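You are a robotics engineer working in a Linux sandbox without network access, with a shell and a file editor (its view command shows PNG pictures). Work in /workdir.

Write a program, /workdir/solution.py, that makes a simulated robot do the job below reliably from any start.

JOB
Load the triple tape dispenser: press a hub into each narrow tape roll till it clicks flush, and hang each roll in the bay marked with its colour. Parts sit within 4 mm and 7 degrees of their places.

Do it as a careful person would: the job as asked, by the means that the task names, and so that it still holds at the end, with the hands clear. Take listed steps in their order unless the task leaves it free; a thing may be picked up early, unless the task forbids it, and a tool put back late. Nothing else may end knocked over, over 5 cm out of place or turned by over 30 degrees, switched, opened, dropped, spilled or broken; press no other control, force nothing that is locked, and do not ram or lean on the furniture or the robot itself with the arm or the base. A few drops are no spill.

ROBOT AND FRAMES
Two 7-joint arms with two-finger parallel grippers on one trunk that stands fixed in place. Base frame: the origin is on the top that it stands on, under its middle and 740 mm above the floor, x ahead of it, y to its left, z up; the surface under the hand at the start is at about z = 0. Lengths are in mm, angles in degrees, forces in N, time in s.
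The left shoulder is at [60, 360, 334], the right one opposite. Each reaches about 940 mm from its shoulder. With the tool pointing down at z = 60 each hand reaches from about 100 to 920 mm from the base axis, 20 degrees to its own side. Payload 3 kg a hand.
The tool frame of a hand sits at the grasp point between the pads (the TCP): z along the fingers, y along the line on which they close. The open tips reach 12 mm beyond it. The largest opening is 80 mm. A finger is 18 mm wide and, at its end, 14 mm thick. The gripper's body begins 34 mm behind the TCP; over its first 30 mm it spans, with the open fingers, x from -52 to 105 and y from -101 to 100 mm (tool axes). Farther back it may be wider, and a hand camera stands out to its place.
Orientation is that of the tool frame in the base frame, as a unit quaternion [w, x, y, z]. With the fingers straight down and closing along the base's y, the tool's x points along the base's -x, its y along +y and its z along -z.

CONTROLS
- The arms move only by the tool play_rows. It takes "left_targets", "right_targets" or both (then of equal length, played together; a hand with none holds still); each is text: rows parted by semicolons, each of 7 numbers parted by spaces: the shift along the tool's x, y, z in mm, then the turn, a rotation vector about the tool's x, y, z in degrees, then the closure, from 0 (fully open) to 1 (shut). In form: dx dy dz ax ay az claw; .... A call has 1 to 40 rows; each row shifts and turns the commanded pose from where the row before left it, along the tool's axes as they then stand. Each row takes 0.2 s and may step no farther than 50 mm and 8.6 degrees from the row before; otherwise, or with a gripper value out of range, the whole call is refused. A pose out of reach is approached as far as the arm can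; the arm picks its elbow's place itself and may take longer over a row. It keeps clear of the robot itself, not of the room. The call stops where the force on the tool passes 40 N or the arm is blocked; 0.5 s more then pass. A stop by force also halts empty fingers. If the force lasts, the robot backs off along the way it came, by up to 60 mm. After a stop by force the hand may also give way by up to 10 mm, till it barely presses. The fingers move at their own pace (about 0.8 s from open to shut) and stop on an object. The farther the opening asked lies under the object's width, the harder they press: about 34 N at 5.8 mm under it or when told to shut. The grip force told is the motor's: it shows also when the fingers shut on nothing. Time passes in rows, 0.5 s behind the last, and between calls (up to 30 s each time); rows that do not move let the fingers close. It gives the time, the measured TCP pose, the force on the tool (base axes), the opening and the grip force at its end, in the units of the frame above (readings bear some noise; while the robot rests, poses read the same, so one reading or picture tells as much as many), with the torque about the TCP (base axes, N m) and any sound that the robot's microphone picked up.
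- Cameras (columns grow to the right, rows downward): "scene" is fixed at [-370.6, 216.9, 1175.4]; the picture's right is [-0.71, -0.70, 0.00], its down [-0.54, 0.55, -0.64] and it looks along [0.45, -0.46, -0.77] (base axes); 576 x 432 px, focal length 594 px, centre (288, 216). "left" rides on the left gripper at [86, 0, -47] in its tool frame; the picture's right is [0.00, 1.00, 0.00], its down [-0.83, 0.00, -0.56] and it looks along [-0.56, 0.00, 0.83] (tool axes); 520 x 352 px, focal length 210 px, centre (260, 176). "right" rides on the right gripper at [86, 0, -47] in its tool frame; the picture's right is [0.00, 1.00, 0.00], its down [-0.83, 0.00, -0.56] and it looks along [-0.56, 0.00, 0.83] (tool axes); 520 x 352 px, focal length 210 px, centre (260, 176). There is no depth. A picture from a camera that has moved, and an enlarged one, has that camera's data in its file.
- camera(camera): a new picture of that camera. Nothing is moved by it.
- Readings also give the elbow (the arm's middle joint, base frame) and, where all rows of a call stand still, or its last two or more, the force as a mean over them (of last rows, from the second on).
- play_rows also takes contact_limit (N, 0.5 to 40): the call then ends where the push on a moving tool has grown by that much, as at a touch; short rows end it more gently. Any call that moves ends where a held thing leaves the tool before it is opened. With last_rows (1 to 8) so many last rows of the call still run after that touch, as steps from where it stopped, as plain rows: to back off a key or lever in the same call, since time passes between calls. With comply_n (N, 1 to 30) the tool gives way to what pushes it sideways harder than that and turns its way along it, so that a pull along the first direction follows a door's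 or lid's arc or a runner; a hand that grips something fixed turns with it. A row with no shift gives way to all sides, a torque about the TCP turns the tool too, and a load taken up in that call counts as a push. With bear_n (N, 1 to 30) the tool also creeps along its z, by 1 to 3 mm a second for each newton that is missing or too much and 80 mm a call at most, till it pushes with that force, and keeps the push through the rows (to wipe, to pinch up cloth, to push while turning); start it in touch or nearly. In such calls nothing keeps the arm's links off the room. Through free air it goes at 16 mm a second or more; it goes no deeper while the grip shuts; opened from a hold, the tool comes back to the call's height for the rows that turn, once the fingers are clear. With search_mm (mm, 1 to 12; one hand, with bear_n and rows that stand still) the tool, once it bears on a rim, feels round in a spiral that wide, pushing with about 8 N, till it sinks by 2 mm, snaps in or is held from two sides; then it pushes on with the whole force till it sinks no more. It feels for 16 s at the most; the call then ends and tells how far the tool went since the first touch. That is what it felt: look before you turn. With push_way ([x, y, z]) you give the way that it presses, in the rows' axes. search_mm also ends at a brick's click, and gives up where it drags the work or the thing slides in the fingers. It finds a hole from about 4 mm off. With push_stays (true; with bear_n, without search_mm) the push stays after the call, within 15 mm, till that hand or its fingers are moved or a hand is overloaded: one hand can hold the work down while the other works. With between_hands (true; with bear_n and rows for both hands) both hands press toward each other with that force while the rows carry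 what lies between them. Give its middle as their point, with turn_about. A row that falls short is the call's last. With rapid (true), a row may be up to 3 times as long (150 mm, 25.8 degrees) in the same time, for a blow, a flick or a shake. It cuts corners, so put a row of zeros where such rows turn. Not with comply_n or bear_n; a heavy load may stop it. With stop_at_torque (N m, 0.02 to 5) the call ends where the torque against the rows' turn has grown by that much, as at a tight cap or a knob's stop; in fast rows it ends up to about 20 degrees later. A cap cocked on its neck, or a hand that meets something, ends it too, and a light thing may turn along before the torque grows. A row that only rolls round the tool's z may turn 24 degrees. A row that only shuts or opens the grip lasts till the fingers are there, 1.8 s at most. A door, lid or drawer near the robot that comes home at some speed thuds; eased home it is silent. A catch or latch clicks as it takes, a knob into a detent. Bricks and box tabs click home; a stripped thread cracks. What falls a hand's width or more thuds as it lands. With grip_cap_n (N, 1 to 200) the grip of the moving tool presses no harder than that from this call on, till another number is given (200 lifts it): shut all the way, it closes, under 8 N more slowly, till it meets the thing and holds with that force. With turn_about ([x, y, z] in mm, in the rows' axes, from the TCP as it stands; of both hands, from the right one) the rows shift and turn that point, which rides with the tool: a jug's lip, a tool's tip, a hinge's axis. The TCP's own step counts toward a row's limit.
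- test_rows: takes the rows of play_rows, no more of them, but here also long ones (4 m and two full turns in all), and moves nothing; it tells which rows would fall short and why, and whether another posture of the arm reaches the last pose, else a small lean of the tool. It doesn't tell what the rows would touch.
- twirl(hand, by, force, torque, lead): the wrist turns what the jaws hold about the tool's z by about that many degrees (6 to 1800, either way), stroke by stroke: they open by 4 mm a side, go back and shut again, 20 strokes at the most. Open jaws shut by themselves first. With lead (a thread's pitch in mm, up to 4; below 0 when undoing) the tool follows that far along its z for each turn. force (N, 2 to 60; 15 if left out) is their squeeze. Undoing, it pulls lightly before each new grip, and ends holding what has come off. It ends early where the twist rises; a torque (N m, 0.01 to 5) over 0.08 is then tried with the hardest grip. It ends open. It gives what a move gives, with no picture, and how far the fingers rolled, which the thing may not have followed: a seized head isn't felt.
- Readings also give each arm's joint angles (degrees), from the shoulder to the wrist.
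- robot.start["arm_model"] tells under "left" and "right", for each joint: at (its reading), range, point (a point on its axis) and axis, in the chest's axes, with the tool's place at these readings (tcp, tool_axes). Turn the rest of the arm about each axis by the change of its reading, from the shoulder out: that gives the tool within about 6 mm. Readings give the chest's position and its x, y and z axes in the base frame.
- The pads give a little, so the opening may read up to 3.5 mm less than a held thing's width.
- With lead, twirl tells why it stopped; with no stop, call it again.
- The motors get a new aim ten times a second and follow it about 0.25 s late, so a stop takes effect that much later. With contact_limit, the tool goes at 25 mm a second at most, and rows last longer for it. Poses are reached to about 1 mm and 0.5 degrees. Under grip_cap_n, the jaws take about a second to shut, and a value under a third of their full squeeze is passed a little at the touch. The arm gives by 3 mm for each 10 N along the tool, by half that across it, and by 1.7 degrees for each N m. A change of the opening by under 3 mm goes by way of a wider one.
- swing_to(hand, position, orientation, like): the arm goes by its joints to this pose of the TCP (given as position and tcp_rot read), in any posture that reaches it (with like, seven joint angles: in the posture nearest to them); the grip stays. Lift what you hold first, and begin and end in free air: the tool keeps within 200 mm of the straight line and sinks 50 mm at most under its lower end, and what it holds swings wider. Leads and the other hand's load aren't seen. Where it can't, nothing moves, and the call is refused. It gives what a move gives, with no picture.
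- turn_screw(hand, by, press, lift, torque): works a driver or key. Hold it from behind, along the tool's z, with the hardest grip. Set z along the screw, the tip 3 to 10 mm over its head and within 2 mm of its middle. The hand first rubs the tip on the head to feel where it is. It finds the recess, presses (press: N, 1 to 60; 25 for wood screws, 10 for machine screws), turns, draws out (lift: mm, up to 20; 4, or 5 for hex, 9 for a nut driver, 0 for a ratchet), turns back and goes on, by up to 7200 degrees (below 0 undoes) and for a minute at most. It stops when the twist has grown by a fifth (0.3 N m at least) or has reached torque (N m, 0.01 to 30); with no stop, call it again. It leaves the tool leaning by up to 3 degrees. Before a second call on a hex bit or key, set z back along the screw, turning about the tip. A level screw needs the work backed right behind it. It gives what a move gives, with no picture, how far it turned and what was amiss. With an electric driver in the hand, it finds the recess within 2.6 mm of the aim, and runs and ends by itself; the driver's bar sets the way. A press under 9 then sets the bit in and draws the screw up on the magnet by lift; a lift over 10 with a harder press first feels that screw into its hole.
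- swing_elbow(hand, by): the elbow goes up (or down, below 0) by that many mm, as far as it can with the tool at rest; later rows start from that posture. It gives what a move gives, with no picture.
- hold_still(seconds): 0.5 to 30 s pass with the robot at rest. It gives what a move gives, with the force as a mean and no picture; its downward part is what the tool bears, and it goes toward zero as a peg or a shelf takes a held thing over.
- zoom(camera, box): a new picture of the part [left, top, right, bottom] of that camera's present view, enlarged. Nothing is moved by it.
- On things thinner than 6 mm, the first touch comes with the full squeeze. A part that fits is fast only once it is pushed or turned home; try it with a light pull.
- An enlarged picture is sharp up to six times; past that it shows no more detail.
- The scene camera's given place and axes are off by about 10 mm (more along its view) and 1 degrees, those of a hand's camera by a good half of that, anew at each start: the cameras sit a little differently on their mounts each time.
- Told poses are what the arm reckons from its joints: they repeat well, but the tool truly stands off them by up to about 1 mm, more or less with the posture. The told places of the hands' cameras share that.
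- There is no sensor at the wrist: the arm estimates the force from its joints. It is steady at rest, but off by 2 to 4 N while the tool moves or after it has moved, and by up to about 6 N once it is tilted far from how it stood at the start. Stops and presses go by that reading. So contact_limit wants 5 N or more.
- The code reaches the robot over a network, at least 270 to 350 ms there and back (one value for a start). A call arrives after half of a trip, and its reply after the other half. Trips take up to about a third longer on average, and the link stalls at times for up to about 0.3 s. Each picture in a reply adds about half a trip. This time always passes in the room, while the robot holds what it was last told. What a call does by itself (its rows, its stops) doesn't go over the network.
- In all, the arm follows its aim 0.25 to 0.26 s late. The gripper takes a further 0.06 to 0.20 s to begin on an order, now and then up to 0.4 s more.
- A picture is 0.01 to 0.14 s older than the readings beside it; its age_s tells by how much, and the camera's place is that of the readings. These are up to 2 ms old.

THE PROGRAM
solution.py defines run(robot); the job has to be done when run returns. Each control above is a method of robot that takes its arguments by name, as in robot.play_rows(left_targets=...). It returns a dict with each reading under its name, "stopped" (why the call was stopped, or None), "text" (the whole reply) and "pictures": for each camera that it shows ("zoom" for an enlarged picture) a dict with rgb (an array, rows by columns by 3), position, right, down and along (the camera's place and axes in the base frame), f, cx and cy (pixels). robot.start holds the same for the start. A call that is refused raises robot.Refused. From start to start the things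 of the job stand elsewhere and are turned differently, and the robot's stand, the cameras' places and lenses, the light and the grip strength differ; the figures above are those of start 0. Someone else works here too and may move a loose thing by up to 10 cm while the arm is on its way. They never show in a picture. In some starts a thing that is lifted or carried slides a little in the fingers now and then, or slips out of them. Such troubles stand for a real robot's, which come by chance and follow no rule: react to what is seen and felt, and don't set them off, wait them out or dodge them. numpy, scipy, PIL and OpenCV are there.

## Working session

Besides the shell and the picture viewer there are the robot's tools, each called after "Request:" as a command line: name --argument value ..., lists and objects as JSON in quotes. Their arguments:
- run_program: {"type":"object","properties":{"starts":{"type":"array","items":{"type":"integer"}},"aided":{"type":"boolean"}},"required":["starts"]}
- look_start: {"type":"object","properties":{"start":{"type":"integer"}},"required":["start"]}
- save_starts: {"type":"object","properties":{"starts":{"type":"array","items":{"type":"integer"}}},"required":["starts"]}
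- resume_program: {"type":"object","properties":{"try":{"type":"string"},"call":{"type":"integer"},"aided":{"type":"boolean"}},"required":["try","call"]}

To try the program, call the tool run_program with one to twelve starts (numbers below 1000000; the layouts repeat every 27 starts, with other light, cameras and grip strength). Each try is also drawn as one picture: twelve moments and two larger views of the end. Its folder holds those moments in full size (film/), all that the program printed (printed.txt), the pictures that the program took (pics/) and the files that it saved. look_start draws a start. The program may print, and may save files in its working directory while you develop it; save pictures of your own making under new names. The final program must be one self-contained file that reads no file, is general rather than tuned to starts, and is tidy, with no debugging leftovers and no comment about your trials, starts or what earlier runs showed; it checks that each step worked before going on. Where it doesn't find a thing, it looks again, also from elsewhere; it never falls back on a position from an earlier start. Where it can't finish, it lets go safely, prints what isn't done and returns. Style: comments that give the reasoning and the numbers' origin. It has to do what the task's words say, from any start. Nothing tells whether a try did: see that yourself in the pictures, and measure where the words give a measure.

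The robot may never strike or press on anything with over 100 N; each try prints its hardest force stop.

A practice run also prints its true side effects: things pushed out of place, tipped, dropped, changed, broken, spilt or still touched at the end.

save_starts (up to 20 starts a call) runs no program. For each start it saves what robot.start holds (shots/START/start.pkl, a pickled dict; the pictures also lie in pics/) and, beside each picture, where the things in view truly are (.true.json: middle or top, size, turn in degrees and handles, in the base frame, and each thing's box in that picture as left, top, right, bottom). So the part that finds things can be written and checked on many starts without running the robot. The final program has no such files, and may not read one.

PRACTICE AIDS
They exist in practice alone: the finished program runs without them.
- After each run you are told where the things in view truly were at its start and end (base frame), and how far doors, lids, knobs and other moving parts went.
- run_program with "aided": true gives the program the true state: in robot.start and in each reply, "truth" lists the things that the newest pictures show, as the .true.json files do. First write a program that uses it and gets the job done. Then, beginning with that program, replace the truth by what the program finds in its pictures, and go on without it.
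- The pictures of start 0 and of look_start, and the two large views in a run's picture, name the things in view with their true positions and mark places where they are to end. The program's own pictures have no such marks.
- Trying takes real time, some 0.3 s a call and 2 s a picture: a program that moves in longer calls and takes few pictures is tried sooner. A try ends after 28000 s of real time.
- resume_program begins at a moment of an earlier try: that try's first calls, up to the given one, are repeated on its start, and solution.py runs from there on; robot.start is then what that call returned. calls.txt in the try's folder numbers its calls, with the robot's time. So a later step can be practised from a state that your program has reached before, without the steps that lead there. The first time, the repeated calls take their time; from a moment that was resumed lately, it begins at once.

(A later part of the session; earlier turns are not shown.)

```bash
cd /workdir && cat src/b_vision.py
```

```text
# ------------------------------------------------------------------------------------ vision

# Hue range and least saturation after white balance. Wood lies at a hue of 29 to 36.
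HUES = {"red": (-15, 14, 0.25), "green": (115, 160, 0.2), "yellow": (35.5, 52, 0.35),
        "blue": (215, 245, 0.3), "wood": (22, 40, 0.15)}


class View:
    """A picture of the right hand's camera, with its geometry and its colour contrasts."""

    def __init__(self, picture, tcp, opening):
        self.told = Pose(picture["position"],
                         np.c_[picture["right"], picture["down"], picture["along"]])
        self.f = picture["f"]
        self.centre = np.array([picture["cx"], picture["cy"]]) - 0.5
        self.opening = opening
        # What hides the things behind it: rolls and hubs as (pose, radius), and the dispenser.
        self.blockers, self.dispenser = [], None
        self.correct(np.zeros(6), np.zeros(3))
        self.offset = self.tool.p - tcp.p

        # Bench, walls and robot are grey, which gives the white balance.
        rgb = cv2.GaussianBlur(picture["rgb"].astype(np.float32), (0, 0), 0.7)
        grey = rgb[(np.ptp(rgb, axis=2) < 0.22 * rgb.max(2)) & (rgb.max(2) > 35)]
        if len(grey) > 500:
            rgb /= np.median(grey / grey.mean(1, keepdims=True), axis=0)
        hue, saturation, value = cv2.split(cv2.cvtColor(rgb, cv2.COLOR_RGB2HSV))
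        hue = (hue + 60) % 360 - 60
        self.mask = {name: np.float32((hue > low) & (hue < high) & (saturation > least))
                     for name, (low, high, least) in HUES.items()}
        self.mask["grey"] = np.float32(saturation < 0.12)
        self.mask["dark"] = (value < 0.55 * np.median(value)) * (1 - self.mask["blue"])
        self.value = value / 120

        # Each contrast is high on its part and lower on what borders it. They are scaled so
        # that a clear edge steps by 0.1 or more. Glare makes the yellow tape as pale as the
        # wood, so its contrast is a plain difference, which added white leaves as it is.
        # It also greys a hub's rim; squaring keeps the rim's outer edge the stronger one.
        r, g, b = cv2.split(rgb)

        def excess(one, other):
            return (one - other) / (one + other + 20)

        self.contrast = {"red": excess(r, g), "green": excess(g, np.maximum(r, b)),
                         "yellow": (np.minimum(r, g) - 0.3 * r - 0.7 * b) / 80,
                         "dark": -self.value ** 2 / np.median(self.value),
                         "light": rgb.min(2) / 120, "warm": (np.maximum(r, g) - b) / 120,
                         "cold": (b - r) / 120}

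    def correct(self, mount, offset):
        """Puts the camera where the calibration says it is."""
        self.eye = (self.told + -offset) @ Pose(mount[:3], rot(mount[3:]))
        self.tool = (self.told + -offset) @ Pose(CAMERA_AT, CAMERA_AXES).inverse()

    def pixel(self, points):
        d = self.eye.local(points)
        return self.centre + self.f * d[..., :2] / np.maximum(d[..., 2:], 1)

    def ground(self, pixels, z):
        """The points at height z that these pixels show."""
        d = (np.asarray(pixels) - self.centre) / self.f @ self.eye.R[:, :2].T + self.eye.axis
        return self.eye.p + d * (z - self.eye.p[2]) / np.minimum(d[..., 2:], -1e-3)

    def shows(self, points):
        """Which points lie in the picture, and not behind the hand or a blocker."""
        seen = (abs(self.pixel(points) - self.centre) < self.centre - 3).all(-1)
        seen &= ~behind_hand(self.tool.local(self.eye.p), self.tool.local(points), self.opening)
        for pose, radius in self.blockers:
            seen &= ~behind_drum(pose.local(self.eye.p), pose.local(points), radius + 2)
        if self.dispenser:
            for ahead in (2, 20, 40, 70):
                sight = points + ahead * unit(self.eye.p - points)
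                seen &= to_dispenser(self.dispenser.local(sight)) > 2
        return seen

    def past(self, blockers, dispenser=None):
        """The same view, less what these things hide."""
        view = copy.copy(self)
        view.blockers, view.dispenser = blockers, dispenser
        return view

    def moved(self, tool, opening):
        """The view's geometry as it would be with the tool at another pose."""
        view = copy.copy(self)
        view.tool, view.eye = tool, tool @ self.tool.inverse() @ self.eye
        view.opening = opening
        return view

    def plan(self, image, z, step):
        """The image as seen from straight above: points at height z, values, visibility."""
        # Beyond 55 degrees from the vertical, parts are too foreshortened to be known.
        reach = 1.45 * (self.eye.p[2] - z)
        x, y = np.mgrid[-reach:reach:step, -reach:reach:step]
        points = np.dstack([x + self.eye.p[0], y + self.eye.p[1], np.full_like(x, z)])
        return points, sample(image, self.pixel(points)), np.float32(self.shows(points))


def behind_hand(eye, points, opening):
    """Which points (tool frame) the fingers or the gripper's body hide from the eye."""
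    hidden = np.zeros(points.shape[:-1], bool)
    ray = points - eye
    for side in (10.0, -10.0):  # the lines of sight are cut with both sides of the fingers
        share = (side - eye[0]) / np.minimum(ray[..., 0], -1e-6)
        y, z = abs(eye[1] + share * ray[..., 1]) - opening / 2, eye[2] + share * ray[..., 2]
        finger = (z < 14) & (y > -1) & (y < 17 + np.clip(3 - z, 0, 25))
        hidden |= (share < 1) & (finger | (z < -28))
    return hidden


def behind_drum(eye, points, radius):
    """Which points a roll or hub hides from the eye, all in its own frame."""
    ray = points - eye + 1e-6
    cuts = (np.array([-HALF - 1, HALF + 1]) - eye[2]) / ray[..., 2:]
    first, last = np.maximum(cuts.min(-1), 0), np.minimum(cuts.max(-1), 1)
    nearest = np.clip(-(ray[..., :2] @ eye[:2]) / norm(ray[..., :2]) ** 2, first, last)
    return (first < last) & (norm(eye[:2] + nearest[..., None] * ray[..., :2]) < radius)


def sample(image, pixels):
    pixels = np.float32(np.clip(pixels, -9, 9999))
    rows = pixels if pixels.ndim == 3 else pixels[None]
    values = cv2.remap(image, rows[..., 0], rows[..., 1], cv2.INTER_CUBIC,
                       borderMode=cv2.BORDER_REPLICATE)
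    return values.reshape(pixels.shape[:-1])


def annulus(inner, outer, step):
    n = int(outer / step)
    radius = step * np.hypot(*np.mgrid[-n:n + 1, -n:n + 1])
    return np.uint8((radius >= inner) & (radius <= outer))


def mean_in(values, kernel):
    return cv2.filter2D(values, -1, np.float32(kernel) / kernel.sum())


def peaks(points, score, least, spacing, most):
    found = []
    while len(found) < most and score.max() > least:
        found.append(points[np.unravel_index(score.argmax(), score.shape)])
        score = np.where(apart(points, found[-1]) < spacing, least, score)
    return found


# An outline is a list of edges in a part's own frame, as seen from an eye in that frame. An
# edge is (contrast, points, directions along it, directions in which the contrast falls).

def circle(contrast, radius, z, falls=1, n=48):
    out = spokes(n)
    return contrast, out * radius + z * Z, np.cross(Z, out), out * falls


def silhouette(contrast, eye, radius, chamfer):
    """The outline of a chamfered drum: the rims between a visible and a hidden surface."""
    upper = np.array([[0, HALF], [radius - chamfer[0], HALF], [radius, HALF - chamfer[1]]])
    profile = np.r_[upper, upper[::-1] * [1, -1]]
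    out = spokes(64)
    normals = [dr * Z - dz * out for dr, dz in unit(np.diff(profile, axis=0))]
    edges = []
    for (r, z), above, below in zip(profile[1:], normals, normals[1:]):
        points = out * r + z * Z
        keep = (above * (eye - points)).sum(1) * (below * (eye - points)).sum(1) < 0
        edges.append((contrast, points[keep], np.cross(Z, out[keep]), (above + below)[keep]))
    if norm(eye[:2]) > max(1.2 * radius, 0.6 * abs(eye[2])):  # the side's two limbs show
        for turn in np.degrees(np.arccos(radius / norm(eye[:2]))) * np.array([1, -1]):
            limb = rot((bearing(eye) + turn) * Z)[:, 0]
            for z in (HALF - chamfer[1] - 1.5) * np.array([1, -1]):  # beside the tape's print
                edges.append(line(contrast, radius * limb + z * Z, 0.8 * Z, limb, 4))
    return edges


def roll_outline(colour):
    def outline(eye):
        edges = silhouette(colour, eye, ROLL_R, ROLL_CHAMFER)
        if abs(eye[2]) - HALF > 0.3 * norm(eye):  # the face is seen well enough
            edges.append(circle(colour, TAPE_R, np.sign(eye[2]) * HALF, falls=-1, n=64))
        return edges
    return outline


def pin_outline(eye):
    return [circle("light", PIN_R, np.sign(eye[2]) * PIN_HALF, n=20)]


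def hub_outline(eye):
    return silhouette("dark", eye, HUB_R, HUB_CHAMFER) + pin_outline(eye)


def hole_outline(eye):
    return [circle("cold", HOLE_R, 0.0, n=32)]


def board_outline(eye):
    contrast, points, along, falls = hole_outline(eye)[0]
    edges = [(contrast, points + hole, along, falls) for hole in HOLES]
    across, lengthwise = BOARD_HALF[0] * X, BOARD_HALF[1] * Y
    for side in (1, -1):
        edges.append(line("cold", BOARD_Z * Z + side * across, 0.9 * lengthwise, -side * X, 24))
        edges.append(line("cold", BOARD_Z * Z + side * lengthwise, 0.9 * across, -side * Y, 24))
    return edges


def line(contrast, middle, half, falls, n=8):
    points = middle + np.linspace(-1, 1, n)[:, None] * half
    return contrast, points, np.tile(unit(half), (n, 1)), np.tile(falls, (n, 1))


def marks_outline(eye):
    edges = []
    for x, side in itertools.product(BAY_X.values(), (1, -1)):
        middle = np.array([x, MARK_Y, MARK_Z])
        across, along = MARK_HALF[0] * X, MARK_HALF[1] * Y
        edges.append(line("warm", middle + side * across, 0.7 * along, side * X))
        edges.append(line("warm", middle + side * along, 0.7 * across, side * Y))
    return edges


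def find_edges(view, pose, outline, reach):
    """Seeks the steepest fall of contrast within reach (pixels) across each outline point.

    Gives the visible points, their edges' pixels, the normals there and which were found.
    """
    steps = np.arange(-reach - 1, reach + 1.01, 0.5)
    parts = [(np.zeros((0, 3)), np.zeros((0, 2)), np.zeros((0, 2)), np.zeros(0, bool))]
    for contrast, points, along, falls in outline(pose.local(view.eye.p)):
        seen = view.shows(pose(points))
        if not seen.any():
            continue
        points, along, falls = points[seen], along[seen], falls[seen]
        pixels = view.pixel(pose(points))
        normal = unit(view.pixel(pose(points + 0.1 * along)) - pixels)[:, ::-1] * [-1, 1]
        outward = view.pixel(pose(points + 0.1 * falls)) - pixels
        normal *= np.sign((outward * normal).sum(1))[:, None]
        profile = sample(view.contrast[contrast],
                         pixels[:, None] + normal[:, None] * steps[:, None])
        fall = profile[:, :-2] - profile[:, 2:]
        k = fall[:, 1:-1].argmax(1) + 1
        before, peak, after = (fall[np.arange(len(k)), k + i] for i in (-1, 0, 1))
        found = (peak > 0.015) & (peak >= before) & (peak >= after)
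        vertex = 0.25 * (before - after) / np.minimum(before - 2 * peak + after, -1e-6)
        parts.append((points, pixels + normal * (steps[k + 1] + vertex)[:, None], normal, found))
    return [np.concatenate(column) for column in zip(*parts)]


# How far a fit may move a part from its first guess: shifts along and turns about its axes.
FLAT = np.array([50, 50, 0, 0, 0, 0])
FLAT_TURN = np.array([50, 50, 0, 0, 0, 20])
ON_EDGE = np.array([0, 50, 50, 20, 0, 0])
FREE = np.array([50, 50, 5, 10, 10, 0])


def fit(views, guess, outline, freedom, reaches=(6, 4, 2.5, 1.5)):
    """Lays a part's outline onto the edges in the views.

    Gives its pose and the share of the visible outline that lies within a pixel of an edge.
    """
    def moved(x):
        return guess @ Pose((x * freedom)[:3], rot((x * freedom)[3:]))

    def misses(x):
        pose = moved(x)
        return np.concatenate([((view.pixel(pose(points)) - pixels) * normal).sum(1)[found]
                               for view, (points, pixels, normal, found) in zip(views, edges)])

    x = np.zeros(6)
    for reach in reaches:
        edges = [find_edges(view, moved(x), outline, reach) for view in views]
        if sum(edge[3].sum() for edge in edges) < 15:
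            return guess, 0.0
        x = least_squares(lambda x: np.r_[misses(x), 0.5 * x], x, loss="cauchy",
                          f_scale=reach / 4, max_nfev=15).x
    return moved(x), (abs(misses(x)) < 1).sum() / sum(len(edge[3]) for edge in edges)


def share_of(view, colour, points):
    """The share of the visible points that have this colour."""
    points = points[view.shows(points)]
    return sample(view.mask[colour], view.pixel(points)).mean() if len(points) else 0.0


def lying_roll(view, colour):
    """The pose of this roll if it lies on a face in the view: a coloured ring of its size."""
    step = 3.0
    points, values, seen = view.plan(view.contrast[colour], BOARD_Z + 2 * HALF, step)
    values = np.maximum(values, 0) * seen

    def level(inner, outer):
        kernel = annulus(inner, outer, step)
        return mean_in(values, kernel) / np.maximum(mean_in(seen, kernel), 0.6)

    score = level(TAPE_R + 2, ROLL_R - 2) - np.maximum(level(24, 36), level(64, 72))
    for top in peaks(points, score, 0.03, 40, 3):
        pose, support = fit([view], Pose(top - HALF * Z), roll_outline(colour), FREE)
        face = pose(spokes(36) * (TAPE_R + ROLL_R) / 2 + HALF * Z)
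        if support > 0.65 and view.shows(face).mean() > 0.6 and share_of(view, colour, face) > 0.5:
            return pose
    return None


def standing_hubs(view):
    """The hubs that show their pin's end: a light dot of 10 mm amid a black disc."""
    step = 1.5
    points, light, seen = view.plan(view.contrast["light"], 2 * PIN_HALF + 1.5, step)
    value = -sample(view.contrast["dark"], view.pixel(points))
    dot = mean_in(light, annulus(0, 3.5, step))
    around = cv2.dilate(cv2.blur(value, (3, 3)), annulus(12, 17, step))
    hubs = []
    for top in peaks(points, seen * dot / (around + 0.08), 1.15, 30, 8):
        pose, support = fit([view], Pose(top - PIN_HALF * Z), hub_outline, FREE, (5, 3, 2, 1.5))
        if support > 0.65 and view.shows(pose(spokes(24) * HUB_R)).mean() > 0.6:
            hubs.append(pose)
    return hubs


def surface(colour):
    """Points on what a roll or hub has of its colour, and their normals times their area."""
    radius, rings = (HUB_R, [(15, 16), (30, 14)]) if colour == "dark" else (ROLL_R, [(48, 12)])
    out = spokes(24)
    patches = [(radius * out + z * Z, 8 * radius * out) for z in (-9, 0, 9)]
    patches += [(r * out + side * HALF * Z, 0 * out + side * width * r * Z)
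                for r, width in rings for side in (1, -1)]
    return [np.concatenate(column) for column in zip(*patches)]


def any_pose(views, colour, middle):
    """The pose near middle in which a part covers the most of its colour and the least else.

    This finds parts that stand on edge or lean on something. It draws random poses, and then
    ever closer ones round the best.
    """
    points, normals = surface(colour)
    # Closing fills the tape's print. Blue counts for little, as the dispenser may be in front.
    masks = [2 * cv2.morphologyEx(view.mask[colour], cv2.MORPH_CLOSE, np.ones((7, 7))) - 1
             + 0.6 * view.mask["blue"] for view in views]
    random = np.random.default_rng(0)
    places, axles = middle[None], np.zeros((1, 3))
    for spread in (25, 12, 8, 5, 3, 2):
        parents = random.integers(len(places), size=900 if spread > 10 else 300)
        places = places[parents] + random.normal(0, spread, (len(parents), 3))
        axles = unit(axles[parents] + random.normal(0, spread / 50, places.shape))
        across = unit(np.cross(axles, Z))
        axes = np.stack([across, np.cross(axles, across), axles], axis=1)
        spots, areas = points @ axes + places[:, None], normals @ axes
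        score = 0
        for view, mask in zip(views, masks):
            sight = (view.eye.p - spots) / norm(view.eye.p - middle)
            size = (areas * sight).sum(-1).clip(0) / norm(sight) ** 3
            score += (size * sample(mask, view.pixel(spots)) * view.past([]).shows(spots)).sum(1)
        best = np.argsort(-score * (spots[..., 2].min(1) > -8))[:25]
        places, axles = places[best], axles[best]
    return Pose(places[0], frame(axles[0] * np.sign(axles[0, 2]), X + Y / 3))


def colour_clouds(views, colour, vacant):
    """The middles of the places where all views that show them see this colour."""
    points = np.moveaxis(np.mgrid[-80:680:9, -1060:560:9, 10:140:14], 0, -1).astype(float)
    flat = points.reshape(len(points), -1, 3)
    seen = np.array([view.past([]).shows(flat) & (unit(view.eye.p - flat)[..., 2] > 0.6)
                     for view in views])
    hits = (seen * [sample(view.mask[colour], view.pixel(flat)) > 0.5 for view in views]).sum(0)
    cloud = (hits >= min(2, len(views))) & (hits > 0.7 * seen.sum(0))
    cloud[cloud] = vacant(flat[cloud])
    return peaks(points, uniform_filter(np.float32(cloud).reshape(points.shape[:3]), (9, 9, 5)),
                 0.02, 70, 3)


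def roll_board(views):
    """The roll board's pose: where its shape covers the most wood and the least bench."""
    step = 5.0
    x, y = np.mgrid[-100:700:step, -1000:500:step]
    points = np.dstack([x, y, np.full_like(x, BOARD_Z)])
    votes, weights = np.zeros_like(x), np.zeros_like(x)
    for view in views:
        pixels = view.pixel(points)
        weight = view.shows(points) * (unit(view.eye.p - points)[..., 2] > 0.55)
        votes += weight * (sample(view.mask["wood"], pixels) - sample(view.mask["grey"], pixels))
        weights += weight
    votes = np.float32(votes / np.maximum(weights, 1))
    u, v = step * np.mgrid[-37:38, -37:38]
    best = (0.0, None)
    for yaw in range(0, 360, 3):
        local = np.dstack([u, v, 0 * u]) @ rot(yaw * Z)
        shape = np.float32((abs(local[..., :2]) < BOARD_HALF).all(-1))
        # The holes count fourfold, as they alone tell the board from its half turn.
        shape[apart(local[:, :, None], HOLES).min(-1) < HOLE_R] = -4
        score = cv2.filter2D(votes, -1, shape / (shape > 0).sum(), borderType=cv2.BORDER_CONSTANT)
        if score.max() > best[0]:
            middle = points[np.unravel_index(score.argmax(), score.shape)]
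            best = (score.max(), Pose(middle - BOARD_Z * Z, rot(yaw * Z)))
    if best[0] < 0.3:
        return None
    pose, support = fit(views, best[1], board_outline, FLAT_TURN)
    return pose if support > 0.5 else None


def colour_marks(view, colour):
    """The middles of patches of a mark's size that are framed in blue."""
    count, labels, stats, _ = cv2.connectedComponentsWithStats(np.uint8(view.mask[colour]))
    for label in range(1, count):
        if 25 < stats[label, cv2.CC_STAT_AREA] < 9000:
            patch = np.uint8(labels == label)
            border = cv2.dilate(patch, np.ones((11, 11))) > cv2.dilate(patch, np.ones((5, 5)))
            points = view.ground(np.argwhere(patch)[:, ::-1], MARK_Z)
            middle, size, _ = cv2.minAreaRect(np.float32(points[:, :2]))
            fits = 22 < max(size) < 38 and 13 < min(size) < 29
            if fits and view.mask["blue"][border].mean() > 0.3:
                yield np.array([*middle, 0.0])


def dispenser_in(view):
    """The dispenser's pose, from its row of three marks. The leaflet's are half the size."""
    for red, green, yellow in itertools.product(*(colour_marks(view, c) for c in BAY_X)):
        if abs(norm(yellow - red) - 100) < 12 and norm((red + yellow) / 2 - green) < 4:
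            guess = Pose(green, frame(Z, yellow - red)) @ Pose(-MARK_Y * Y)
            # The height is left free at first, as the camera may not be calibrated yet.
            pose, support = fit([view], guess, marks_outline, FLAT_TURN + [0, 0, 20, 0, 0, 0])
            if support > 0.8:
                return pose
    return None



def dispenser_has_moved(view, pose):
    """Whether the view shows bare bench where the dispenser was, or its blue beside that place."""
    inside = pose(grid([-60, 0, 60], [-88, -45, 0, 45, 88], [25]))
    bare = sample(view.mask["grey"] * (1 - view.mask["dark"]), view.pixel(inside)) > 0.5
    blue = cv2.erode(view.mask["blue"] * (view.contrast["cold"] > 0.12), np.ones((5, 5)))
    lines = view.ground(np.argwhere(blue[::6, ::6])[:, None, ::-1] * 6,
                        np.arange(0.0, 100, 10)[:, None])
    gap = to_dispenser(pose.local(lines)).min(-1)
    stray = (gap > 15) & (gap < 110) & (lines[:, 0, 0] < 440)  # farther back is the leaflet's blue
    return stray.sum() > 12 or (bare & view.shows(inside)).sum() > 3
```

```bash
cd /workdir && cat src/c_motion.py
```

```text
# ------------------------------------------------------------------------------------ motion

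SHOULDER = np.array([60.0, -360.0, 334.0])  # the right one
UPPER_ARM = np.array([82.5, 0.0, 316.0])
DOWN = np.diag([1.0, -1.0, -1.0])           # fingers down, camera side toward x


def down(yaw, pitch=0.0):
    """Tool axes with the camera side toward yaw. A positive pitch raises that side."""
    return rot(yaw * Z) @ DOWN @ rot(pitch * Y)


def posture(tool):
    """The right arm's joint angles for a pose with the elbow straight up, or None.

    The link offsets are those of the arm's model: upper arm (82.5, 316), forearm (-82.5, 384),
    hand (-88, 207). Each angle of the last joint fixes the wrist's place and so the arm; the
    right one has joint 6 square to the forearm. All ranges are cut by a few degrees.
    """
    q7 = np.radians(np.arange(-198.0, 108.0))
    cos, sin = np.cos(q7)[:, None], np.sin(q7)[:, None]
    x6, y6 = cos * tool.R[:, 0] - sin * tool.R[:, 1], sin * tool.R[:, 0] + cos * tool.R[:, 1]
    wrist = tool.p + 88 * x6 - 207 * tool.axis - SHOULDER
    upper, fore = np.hypot(82.5, 316), np.hypot(82.5, 384)
    bend = np.clip((norm(wrist) ** 2 - upper ** 2 - fore ** 2) / (2 * upper * fore), -1, 1)
    q4 = np.arccos(bend) + np.arctan2(82.5, 316) + np.arctan2(82.5, 384)
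    q1 = np.arctan2(wrist[:, 1], wrist[:, 0])
    q2 = np.arctan2(norm(wrist[:, :2]), wrist[:, 2]) - np.arctan2(
        82.5 - 82.5 * np.cos(q4) + 384 * np.sin(q4), 316 + 82.5 * np.sin(q4) + 384 * np.cos(q4))
    x4, y4, z4 = Rotation.from_euler("ZY", np.c_[q1, q2 + q4]).as_matrix().transpose(2, 0, 1)
    q5 = np.arctan2(-(x4 * y6).sum(1), (y4 * y6).sum(1))
    q6 = np.arctan2(-(z4 * x6).sum(1), z4 @ tool.axis)
    joints = np.degrees(np.c_[q1, q2, 0 * q1, q4, q5, q6, q7])
    skew = abs((z4 * y6).sum(1))
    skew += ((joints < [-140, -90, -1, 40, -75, -25, -200])
             | (joints > [140, 90, 1, 171, 75, 170, 110])).any(1)
    return joints[skew.argmin()] if skew.min() < 0.015 else None


def to_polar(tool):
    """A pose as the arm sees it: 1 / reach, azimuth, height, wrist turn and two tilts."""
    lean = np.cross(tool.axis, -Z)
    upright = rot(unit(lean + 1e-9) * np.degrees(np.arcsin(min(1, norm(lean))))) @ tool.R
    azimuth = bearing(tool.p - SHOULDER)
    turn = (azimuth + 180 - bearing(upright[:, 0]) + 225) % 360 - 225  # joint 7's range
    return np.r_[1 / apart(tool.p, SHOULDER), azimuth, tool.p[2], turn,
                 rotvec(upright.T @ tool.R)[:2]]


def from_polar(polar):
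    nearness, azimuth, z, turn, tilt_x, tilt_y = polar
    x, y, _ = SHOULDER + rot(azimuth * Z)[:, 0] / nearness
    return Pose([x, y, z], down(azimuth + 180 - turn) @ rot([tilt_x, tilt_y, 0]))


# Points on the hand's hull in the tool frame: the gripper's body, the box on its back, the
# camera with its stalk, and the wrist.
HAND = np.r_[grid([-25, 0, 25], np.linspace(-100, 100, 9), [-34, -70, -105]),
             grid([-52], [-13, 13], [-40, -82]),
             grid([88], [-16, 16], [-34, -80]), grid([65, 105], [-16, 16], [-57]),
             *(55 * spokes(8) - z * Z for z in (130, 190, 250))]


def finger_points(opening):
    """Points on both fingers. They are 14 thick at the pads and flare out behind them."""
    finger = np.concatenate([grid([-9, 0, 9], [0, thick], [z])
                             for z, thick in ((12, 14), (0, 15), (-12, 21), (-24, 28))])
    finger[:, 1] += opening / 2
    return np.r_[finger, finger * [1, -1, 1]]


def drum_points(radius):
    return np.r_[radius * spokes(16) + HALF * Z, radius * spokes(16) - HALF * Z]


class Arm:
    """One arm with its gripper, and its latest readings."""

    def __init__(self, robot, side):
        self.robot, self.side = robot, side
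        self.sounds = []
        self.note(robot.start)
        self.closure = float(np.clip(1 - self.opening / 80, 0, 1))

    def note(self, reply):
        w, x, y, z = reply[f"{self.side}_tcp_rot"]
        self.pose = Pose(reply[f"{self.side}_position"],
                         Rotation.from_quat([x, y, z, w]).as_matrix())
        self.opening = reply[f"{self.side}_opening"]
        self.joints = np.array(reply[f"{self.side}_joint angles"])
        self.stopped = reply.get("stopped")
        # A hub's catch snaps as it takes and pops as it lets go.
        self.sounds += re.findall("snap|pop", reply.get("text", "").partition("heard")[2])

    def play(self, rows, **options):
        for first in range(0, len(rows), 40):
            text = ";".join(" ".join(f"{v:.3f}" for v in (*row, self.closure))
                            for row in rows[first:first + 40])
            self.note(self.robot.play_rows(**{f"{self.side}_targets": text}, **options))
            if self.stopped:
                break

    def rows(self, poses, step):
        rows, now = [], self.pose
        for pose in poses:
            turn = rotvec(now.R.T @ pose.R)
            n = int(max(norm(pose.p - now.p) / step, norm(turn) / 8)) + 1
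            rows += [(*(pose.p - now.p) / n @ now.R @ rot(turn * i / n), *turn / n)
                     for i in range(n)]
            now = pose
        return rows

    def go(self, *poses, step=40):
        """Moves through free air, where any stop is a setback."""
        self.play(self.rows(poses, step))
        if self.stopped or norm(self.pose.p - poses[-1].p) > 12:
            raise Setback(f"the {self.side} hand did not get there ({self.stopped})")

    def feel(self, *poses, step=5):
        """Moves slowly till it touches something; tells how far from the goal it ended."""
        # The force reading wanders by up to 4 N in motion, so 8 N is a sure touch.
        self.play(self.rows(poses, step), contact_limit=8)
        return norm(self.pose.p - poses[-1].p)

    def jaws(self, opening):
        if abs(1 - opening / 80 - self.closure) > 0.01:
            self.closure = 1 - opening / 80
            self.play([np.zeros(6)])

    def holds(self, width):
        """Whether the shut fingers are on something this wide; the pads give up to 3.5 mm."""
        return self.closure == 1 and width - 3.5 < self.opening < width + 3

    def swing(self, pose, like):
        x, y, z, w = Rotation.from_matrix(pose.R).as_quat().tolist()
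        self.note(self.robot.swing_to(hand=self.side, position=pose.p.tolist(),
                                      orientation=[w, x, y, z], like=list(map(float, like))))
        if self.stopped:
            raise Setback(f"the {self.side} arm was stopped ({self.stopped})")


# The pose of a held part in the tool frame, its width between the pads, and the opening on the
# way in. That leaves 9 to 13 mm of play a side, as far as the hub's rim and the bore allow.
Grip = collections.namedtuple("Grip", "pose width opening")


def pin_grip(pitch, cant=0):
    """Across the pin, with the fingertips 2 mm over the hub's web."""
    tool = Pose((17.5 + abs(pitch) / 15 + abs(cant) / 2) * Z, rot(cant * X) @ down(0, pitch))
    return Grip(tool.inverse(), 2 * PIN_R, 28.0)


def wall_grip(pitch, side):
    """On a roll's wall, with the fingertips 4 mm over its lower face."""
    tool = Pose([0, side * WALL_R, 4 + abs(pitch) / 10], down(0, pitch))
    return Grip(tool.inverse(), ROLL_R - BORE_R, 36.0)


PITCHES = (0, 10, 20, 30, 45, -10, -20, -35)  # leaning reaches parts beside an arm's foot
PIN_GRIPS = [pin_grip(pitch) for pitch in PITCHES]
# A hub can tip by 16 degrees on its pin, so in a tight place the hand may lean sideways too.
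CANTED_GRIPS = [pin_grip(pitch, cant) for pitch in PITCHES for cant in (14, -14)]
WALL_GRIPS = [wall_grip(pitch, side) for pitch in PITCHES[:5] for side in (1, -1)]
# On both faces. The fingertips end 3 mm short of the hub's face, which they would push out.
EDGE_GRIP = Grip(Pose(50.8 * Z, frame(Y, X)), 2 * HALF, 50.0)


def way_out(tool, grip):
    """The direction in which open fingers leave the part: along its axle, or straight back."""
    return -tool.axis if abs(grip.pose.axis[1]) > 0.9 else (tool @ grip.pose).axis


def above(tool, back=15.0, up=Z):
    """Where a hold is approached from: 35 up, which frees pin and bore, then back along the
    fingers, which stays in reach beside the arm's foot."""
    return tool + (35 * up - back * tool.axis)
```

```bash
cd /workdir && cat src/d_bench.py
```

```text
# --------------------------------------------------------------------------------- the bench

class Part:
    """A roll (with its colour) or a hub, where it was last seen."""

    def __init__(self, pose, colour=None):
        self.pose, self.colour = pose, colour
        self.name = f"the {colour} roll" if colour else "a hub"
        self.radius = ROLL_R if colour else HUB_R
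        self.outline = roll_outline(colour) if colour else hub_outline
        self.set_aside = False


TURNS = [Pose(R=face @ rot(turn * Z)) for face in (np.eye(3), DOWN) for turn in range(0, 360, 10)]


def parts_in(view):
    rolls = [Part(pose, colour) for colour in BAY_X if (pose := lying_roll(view, colour))]
    return rolls + [Part(pose) for pose in standing_hubs(view)]


class Bench:
    """What is known of the bench, and where the right hand has room on it."""

    def __init__(self):
        self.dispenser = self.board = None
        self.rolls, self.hubs = {}, []  # the hubs are those that are not in a roll
        # The colours that have a hub in them, and those of them whose hub has snapped home.
        self.filled, self.pressed = set(), set()

    def parts(self, but=()):
        return [part for part in (*self.rolls.values(), *self.hubs) if part not in but]

    def add(self, part):
        """Notes a part that was seen, unless it is known already. A hub may be in a roll."""
        if part.colour:
            self.rolls.setdefault(part.colour, part)
            self.rolls = {c: self.rolls[c] for c in BAY_X if c in self.rolls}
            return
        around = {c for c, roll in self.rolls.items() if norm(part.pose.p - roll.pose.p) < 18}
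        self.filled |= around
        if not around and all(norm(part.pose.p - hub.pose.p) > 30 for hub in self.hubs):
            self.hubs.append(part)

    def missing(self):
        return ([Part(None, colour) for colour in BAY_X if colour not in self.rolls]
                + [Part(None) for _ in range(3 - len(self.hubs) - len(self.filled))])

    def move_dispenser(self, pose):
        for roll in list(filter(self.hangs, self.parts())):
            roll.pose = pose @ self.dispenser.inverse() @ roll.pose
        self.dispenser = pose

    def at_hand(self):
        """The parts that are not finished and have nothing on them."""
        return [part for part in self.parts() if not self.hangs(part) and not self.covered(part)]

    def bare(self, part):
        return part.colour is not None and part.colour not in self.filled

    def unhung(self):
        return [c for c in BAY_X if c not in self.rolls or not self.hangs(self.rolls[c])]

    def blockers(self, but=()):
        return [(part.pose, part.radius) for part in self.parts(but)]

    def bay(self, colour):
        return self.dispenser @ Pose([BAY_X[colour], SLOT_Y, AXLE_Z], frame(X, Y))

    def hangs(self, part):
        if part.colour not in self.pressed:
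            return False
        off = self.bay(part.colour).inverse() @ part.pose
        return norm(off.p) < 4 and off.tilt < 7

    def seated(self, part):
        """Whether it is a roll that lies flat over a hole; the pin has 10 mm of play there."""
        off = part.pose.p - HALF * Z - self.board(HOLES)
        return part.colour is not None and part.pose.tilt < 3 and norm(off).min() < 6

    @property
    def wall(self):
        """The side wall's y at its nearest: the work place ends 610 right of the dispenser."""
        return self.dispenser.p[1] - 605 if self.dispenser else -540.0

    def gaps(self, points, but=()):
        """The distance from each point to anything known."""
        # The feet of both arms, as wide as the robot keeps clear of them, and its pole.
        gaps = [to_cylinder(points - [x, y, 0], radius, 340)
                for x, y, radius in ((60, 360, 102), (60, -360, 102), (0, 0, 65))]
        for part in self.parts(but):
            local = part.pose.local(points)
            gaps += [to_cylinder(local, part.radius, HALF), to_cylinder(local, PIN_R, PIN_HALF)]
        if self.dispenser:
            gaps.append(to_dispenser(self.dispenser.local(points)))
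        return np.min([*gaps, points[:, 1] - self.wall], axis=0)

    def gap(self, points, but=()):
        return self.gaps(points, but).min()

    def overhang(self, points):
        """How far the points reach, on average, to where other things may stand.

        Leaflets stand at the back, from x = 440 on and to 330 right of the dispenser; they are
        265 high and lean back by half that. Another job's parts, 45 high, begin 345 left of it.
        """
        x, y, z = points.T
        y = y - self.dispenser.p[1] if self.dispenser else 0 * y
        leaflet = np.minimum.reduce([x - 440 - 0.45 * z, 285 - z, y + 330])
        return np.maximum(leaflet, np.minimum(y - 345, 55 - z)).clip(0).mean()

    def room(self, tool, opening, part=None):
        """The hand's least distance to anything; the fingers may touch the given part."""
        hull = tool(HAND)
        return min(self.gap(hull, [part]), hull[:, 2].min() - BOARD_Z,
                   self.gap(tool(finger_points(opening)), [part]))

    def elbow_room(self, tool):
        """The elbow's distance to the side wall; it swings out behind when the hand comes close.

        Its housing reaches 120, and on the way it may have drifted sideways by 25 degrees.
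        """
        joints = posture(tool)
        if joints is None:
            return -np.inf
        elbow = SHOULDER + rot((joints[0] + 25) * Z) @ rot(joints[1] * Y) @ rot(-25 * Z) @ UPPER_ARM
        return elbow[1] - 120 - self.wall

    def best_hold(self, place, grip, part):
        """The best tool pose that has the part at this place in this grip, and its cost.

        Rolls and hubs are round and alike on both faces, so the hand is free to turn about
        their axle and to come from either side.
        """
        best = (np.inf, None)
        for turn in TURNS:
            tool = place @ turn @ grip.pose.inverse()
            out = way_out(tool, grip)
            joints = posture(tool) if tool.axis[2] < -0.5 and out[2] > -0.2 else None
            if joints is None:
                continue
            cost = (0.4 * tool.tilt + 0.03 * abs(joints[6]) + 0.5 * max(0, joints[3] - 162)
                    + 5 * self.overhang(tool(HAND)))
            poses = [above(tool), above(tool, up=out)] if out[2] < 0.9 else [above(tool)]
            if cost > best[0] or any(posture(pose) is None for pose in poses):
                continue
            room = min(self.room(pose, grip.opening, part) for pose in (tool, *poses))
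            cost += 0.12 * max(0, 18 - room) ** 2
            if room > 3 and cost < best[0]:
                best = (cost, tool)
        return best

    def free(self, spot, part, margin=4):
        """Whether the part could lie at the spot."""
        return self.gap(spot + 0.9 * drum_points(part.radius), [part]) > margin and all(
            apart(other.pose.p, spot) > part.radius + other.radius + margin
            for other in self.parts(but=[part]) if other.pose.tilt < 45)

    def covered(self, part):
        """Whether another part lies on it or in it."""
        return any(apart(other.pose.p, part.pose.p) < part.radius + other.radius - 12
                   and other.pose.p[2] > part.pose.p[2] + (-5 if part.colour else 5)
                   for other in self.parts(but=[part]) if other.pose.tilt < 60)

    def spare_spot(self, part):
        """The nearest empty place on the bench where the arm can take the part at any lean."""
        def cost(spot):
            return (apart(spot, part.pose.p) + 10 * max(0, abs(apart(spot, SHOULDER) - 450) - 110)
                    + 20 * max(0, ROLL_R + part.radius + 15 - apart(spot, holes).min())
                    + sum(1000 * (not self.free(spot, part, margin)) for margin in (5, 20, 45)))

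        holes = self.board(HOLES)
        ys = self.dispenser.p[1] + np.arange(-440, 281, 30)
        return min(grid(range(170, 381, 30), ys, [0]), key=cost)

    def within_reach(self, tool):
        """The pose, moved out from the arm's foot as far as the arm needs to take it."""
        outward = unit((tool.p - SHOULDER) * [1, 1, 0])
        for extra in range(0, 260, 10):
            pose = tool + extra * outward
            if self.elbow_room(pose) > 0 and apart(pose(HAND), SHOULDER).min() > 104:
                return pose
        return tool

    def way(self, start, goal, opening, part, grip):
        """The lowest clear way round the arm's foot; a part that slips has not far to fall."""
        def room(tool):
            load = (tool @ grip.pose)(drum_points(part.radius)) if part else tool.p[None]
            over = self.overhang(np.r_[tool(HAND), load])
            return min(self.room(tool, opening, part), self.gap(load, [part]), 25) - 10 * over

        def raised(tool, height):
            return self.within_reach(tool + max(0, height - tool.p[2]) * Z)

        needed = min(room(start), room(goal), 22) - 2
        for height in (0, 110, 160, 200, 260, 330):
            corners = [start, raised(start, height), raised(goal, height), goal]
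            poses = []
            for one, other in zip(corners, corners[1:]):
                a, b = to_polar(one), to_polar(other)
                n = int(np.ceil(max(norm(other.p - one.p) / 32, abs(b - a)[3:].max() / 7) - 0.01))
                poses += [self.within_reach(from_polar(a + (b - a) * (i + 1) / n))
                          for i in range(n)]
            if all(room(pose) > needed for pose in poses):
                break
        return [*poses[:-1], goal]


def calibrate(views):
    """Finds how the camera sits on its mount, from marks and pins seen from several sides."""
    # The camera's told place has a small steady offset from the told TCP, which moves go by.
    offset = np.mean([view.offset for view in views], axis=0)
    sights = []  # view, pixel, height, and how sure that is: a hub may stand on bench or board
    for view in views:
        view.correct(np.zeros(6), offset)
        dispenser = dispenser_in(view)
        if dispenser:
            marks = dispenser([[x, MARK_Y, MARK_Z] for x in BAY_X.values()])
            sights += [(view, pixel, MARK_Z, 0.3) for pixel in view.pixel(marks)]
        for hub in standing_hubs(view):
            hub, support = fit([view], hub, pin_outline, FLAT, (2, 1.5))
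            if support > 0.8:
                sights.append((view, view.pixel(hub(PIN_HALF * Z)), 2 * PIN_HALF + 1.5, 3.0))

    def misses(x):
        for view in views:
            view.correct(x[:6], offset)
        errors = [x[:3] / 5, x[3:6] / 0.6]  # a mount is off by about 5 mm and 0.6 degrees
        for point, group in zip(x[6:].reshape(-1, 3), groups):
            errors.append([(point[2] - group[0][2]) / group[0][3]])
            errors += [(view.pixel(point) - pixel) / 0.25 for view, pixel, _, _ in group]
        return np.concatenate(errors)

    def spot(sight):
        return sight[0].ground(sight[1], sight[2])

    mount = np.zeros(6)
    for tolerance, loss in ((24, "soft_l1"), (8, "cauchy")):
        groups = [group for group in clusters(sights, spot, tolerance) if len(group) > 1]
        if sum(map(len, groups)) < 9:
            raise Setback("too few marks and pins were seen to calibrate the camera")
        x = least_squares(misses, np.r_[mount, *(spot(group[0]) for group in groups)],
                          loss=loss, f_scale=2).x
        mount = x[:6]
        misses(x)
    return mount, offset


def clusters(items, place, tolerance):
    groups = []
    for item in items:
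        for group in groups:
            if apart(np.mean([place(member) for member in group], axis=0), place(item)) < tolerance:
                group.append(item)
                break
        else:
            groups.append([item])
    return groups


def settle(views, part, guess):
    """A part's pose from several views; level or upright at its resting height if that fits."""
    pose, support = fit(views, guess, part.outline, FREE)
    # It rests on the bench or a board: on a face, on its pin's end or on its edge.
    if pose.tilt < 4:
        heights, axes, freedom = [HALF, PIN_HALF], frame(Z, X), FLAT
    elif pose.tilt > 86:
        heights, axes, freedom = [part.radius], frame(pose.axis * [1, 1, 0], Z), ON_EDGE
    else:
        return pose, support
    height = min(*heights, *np.add(heights, BOARD_Z), key=lambda z: abs(z - pose.p[2]))
    if abs(height - pose.p[2]) > 4.5:
        return pose, support
    return fit(views, Pose([*pose.p[:2], height], axes), part.outline, freedom, (3, 2, 1.5))
```

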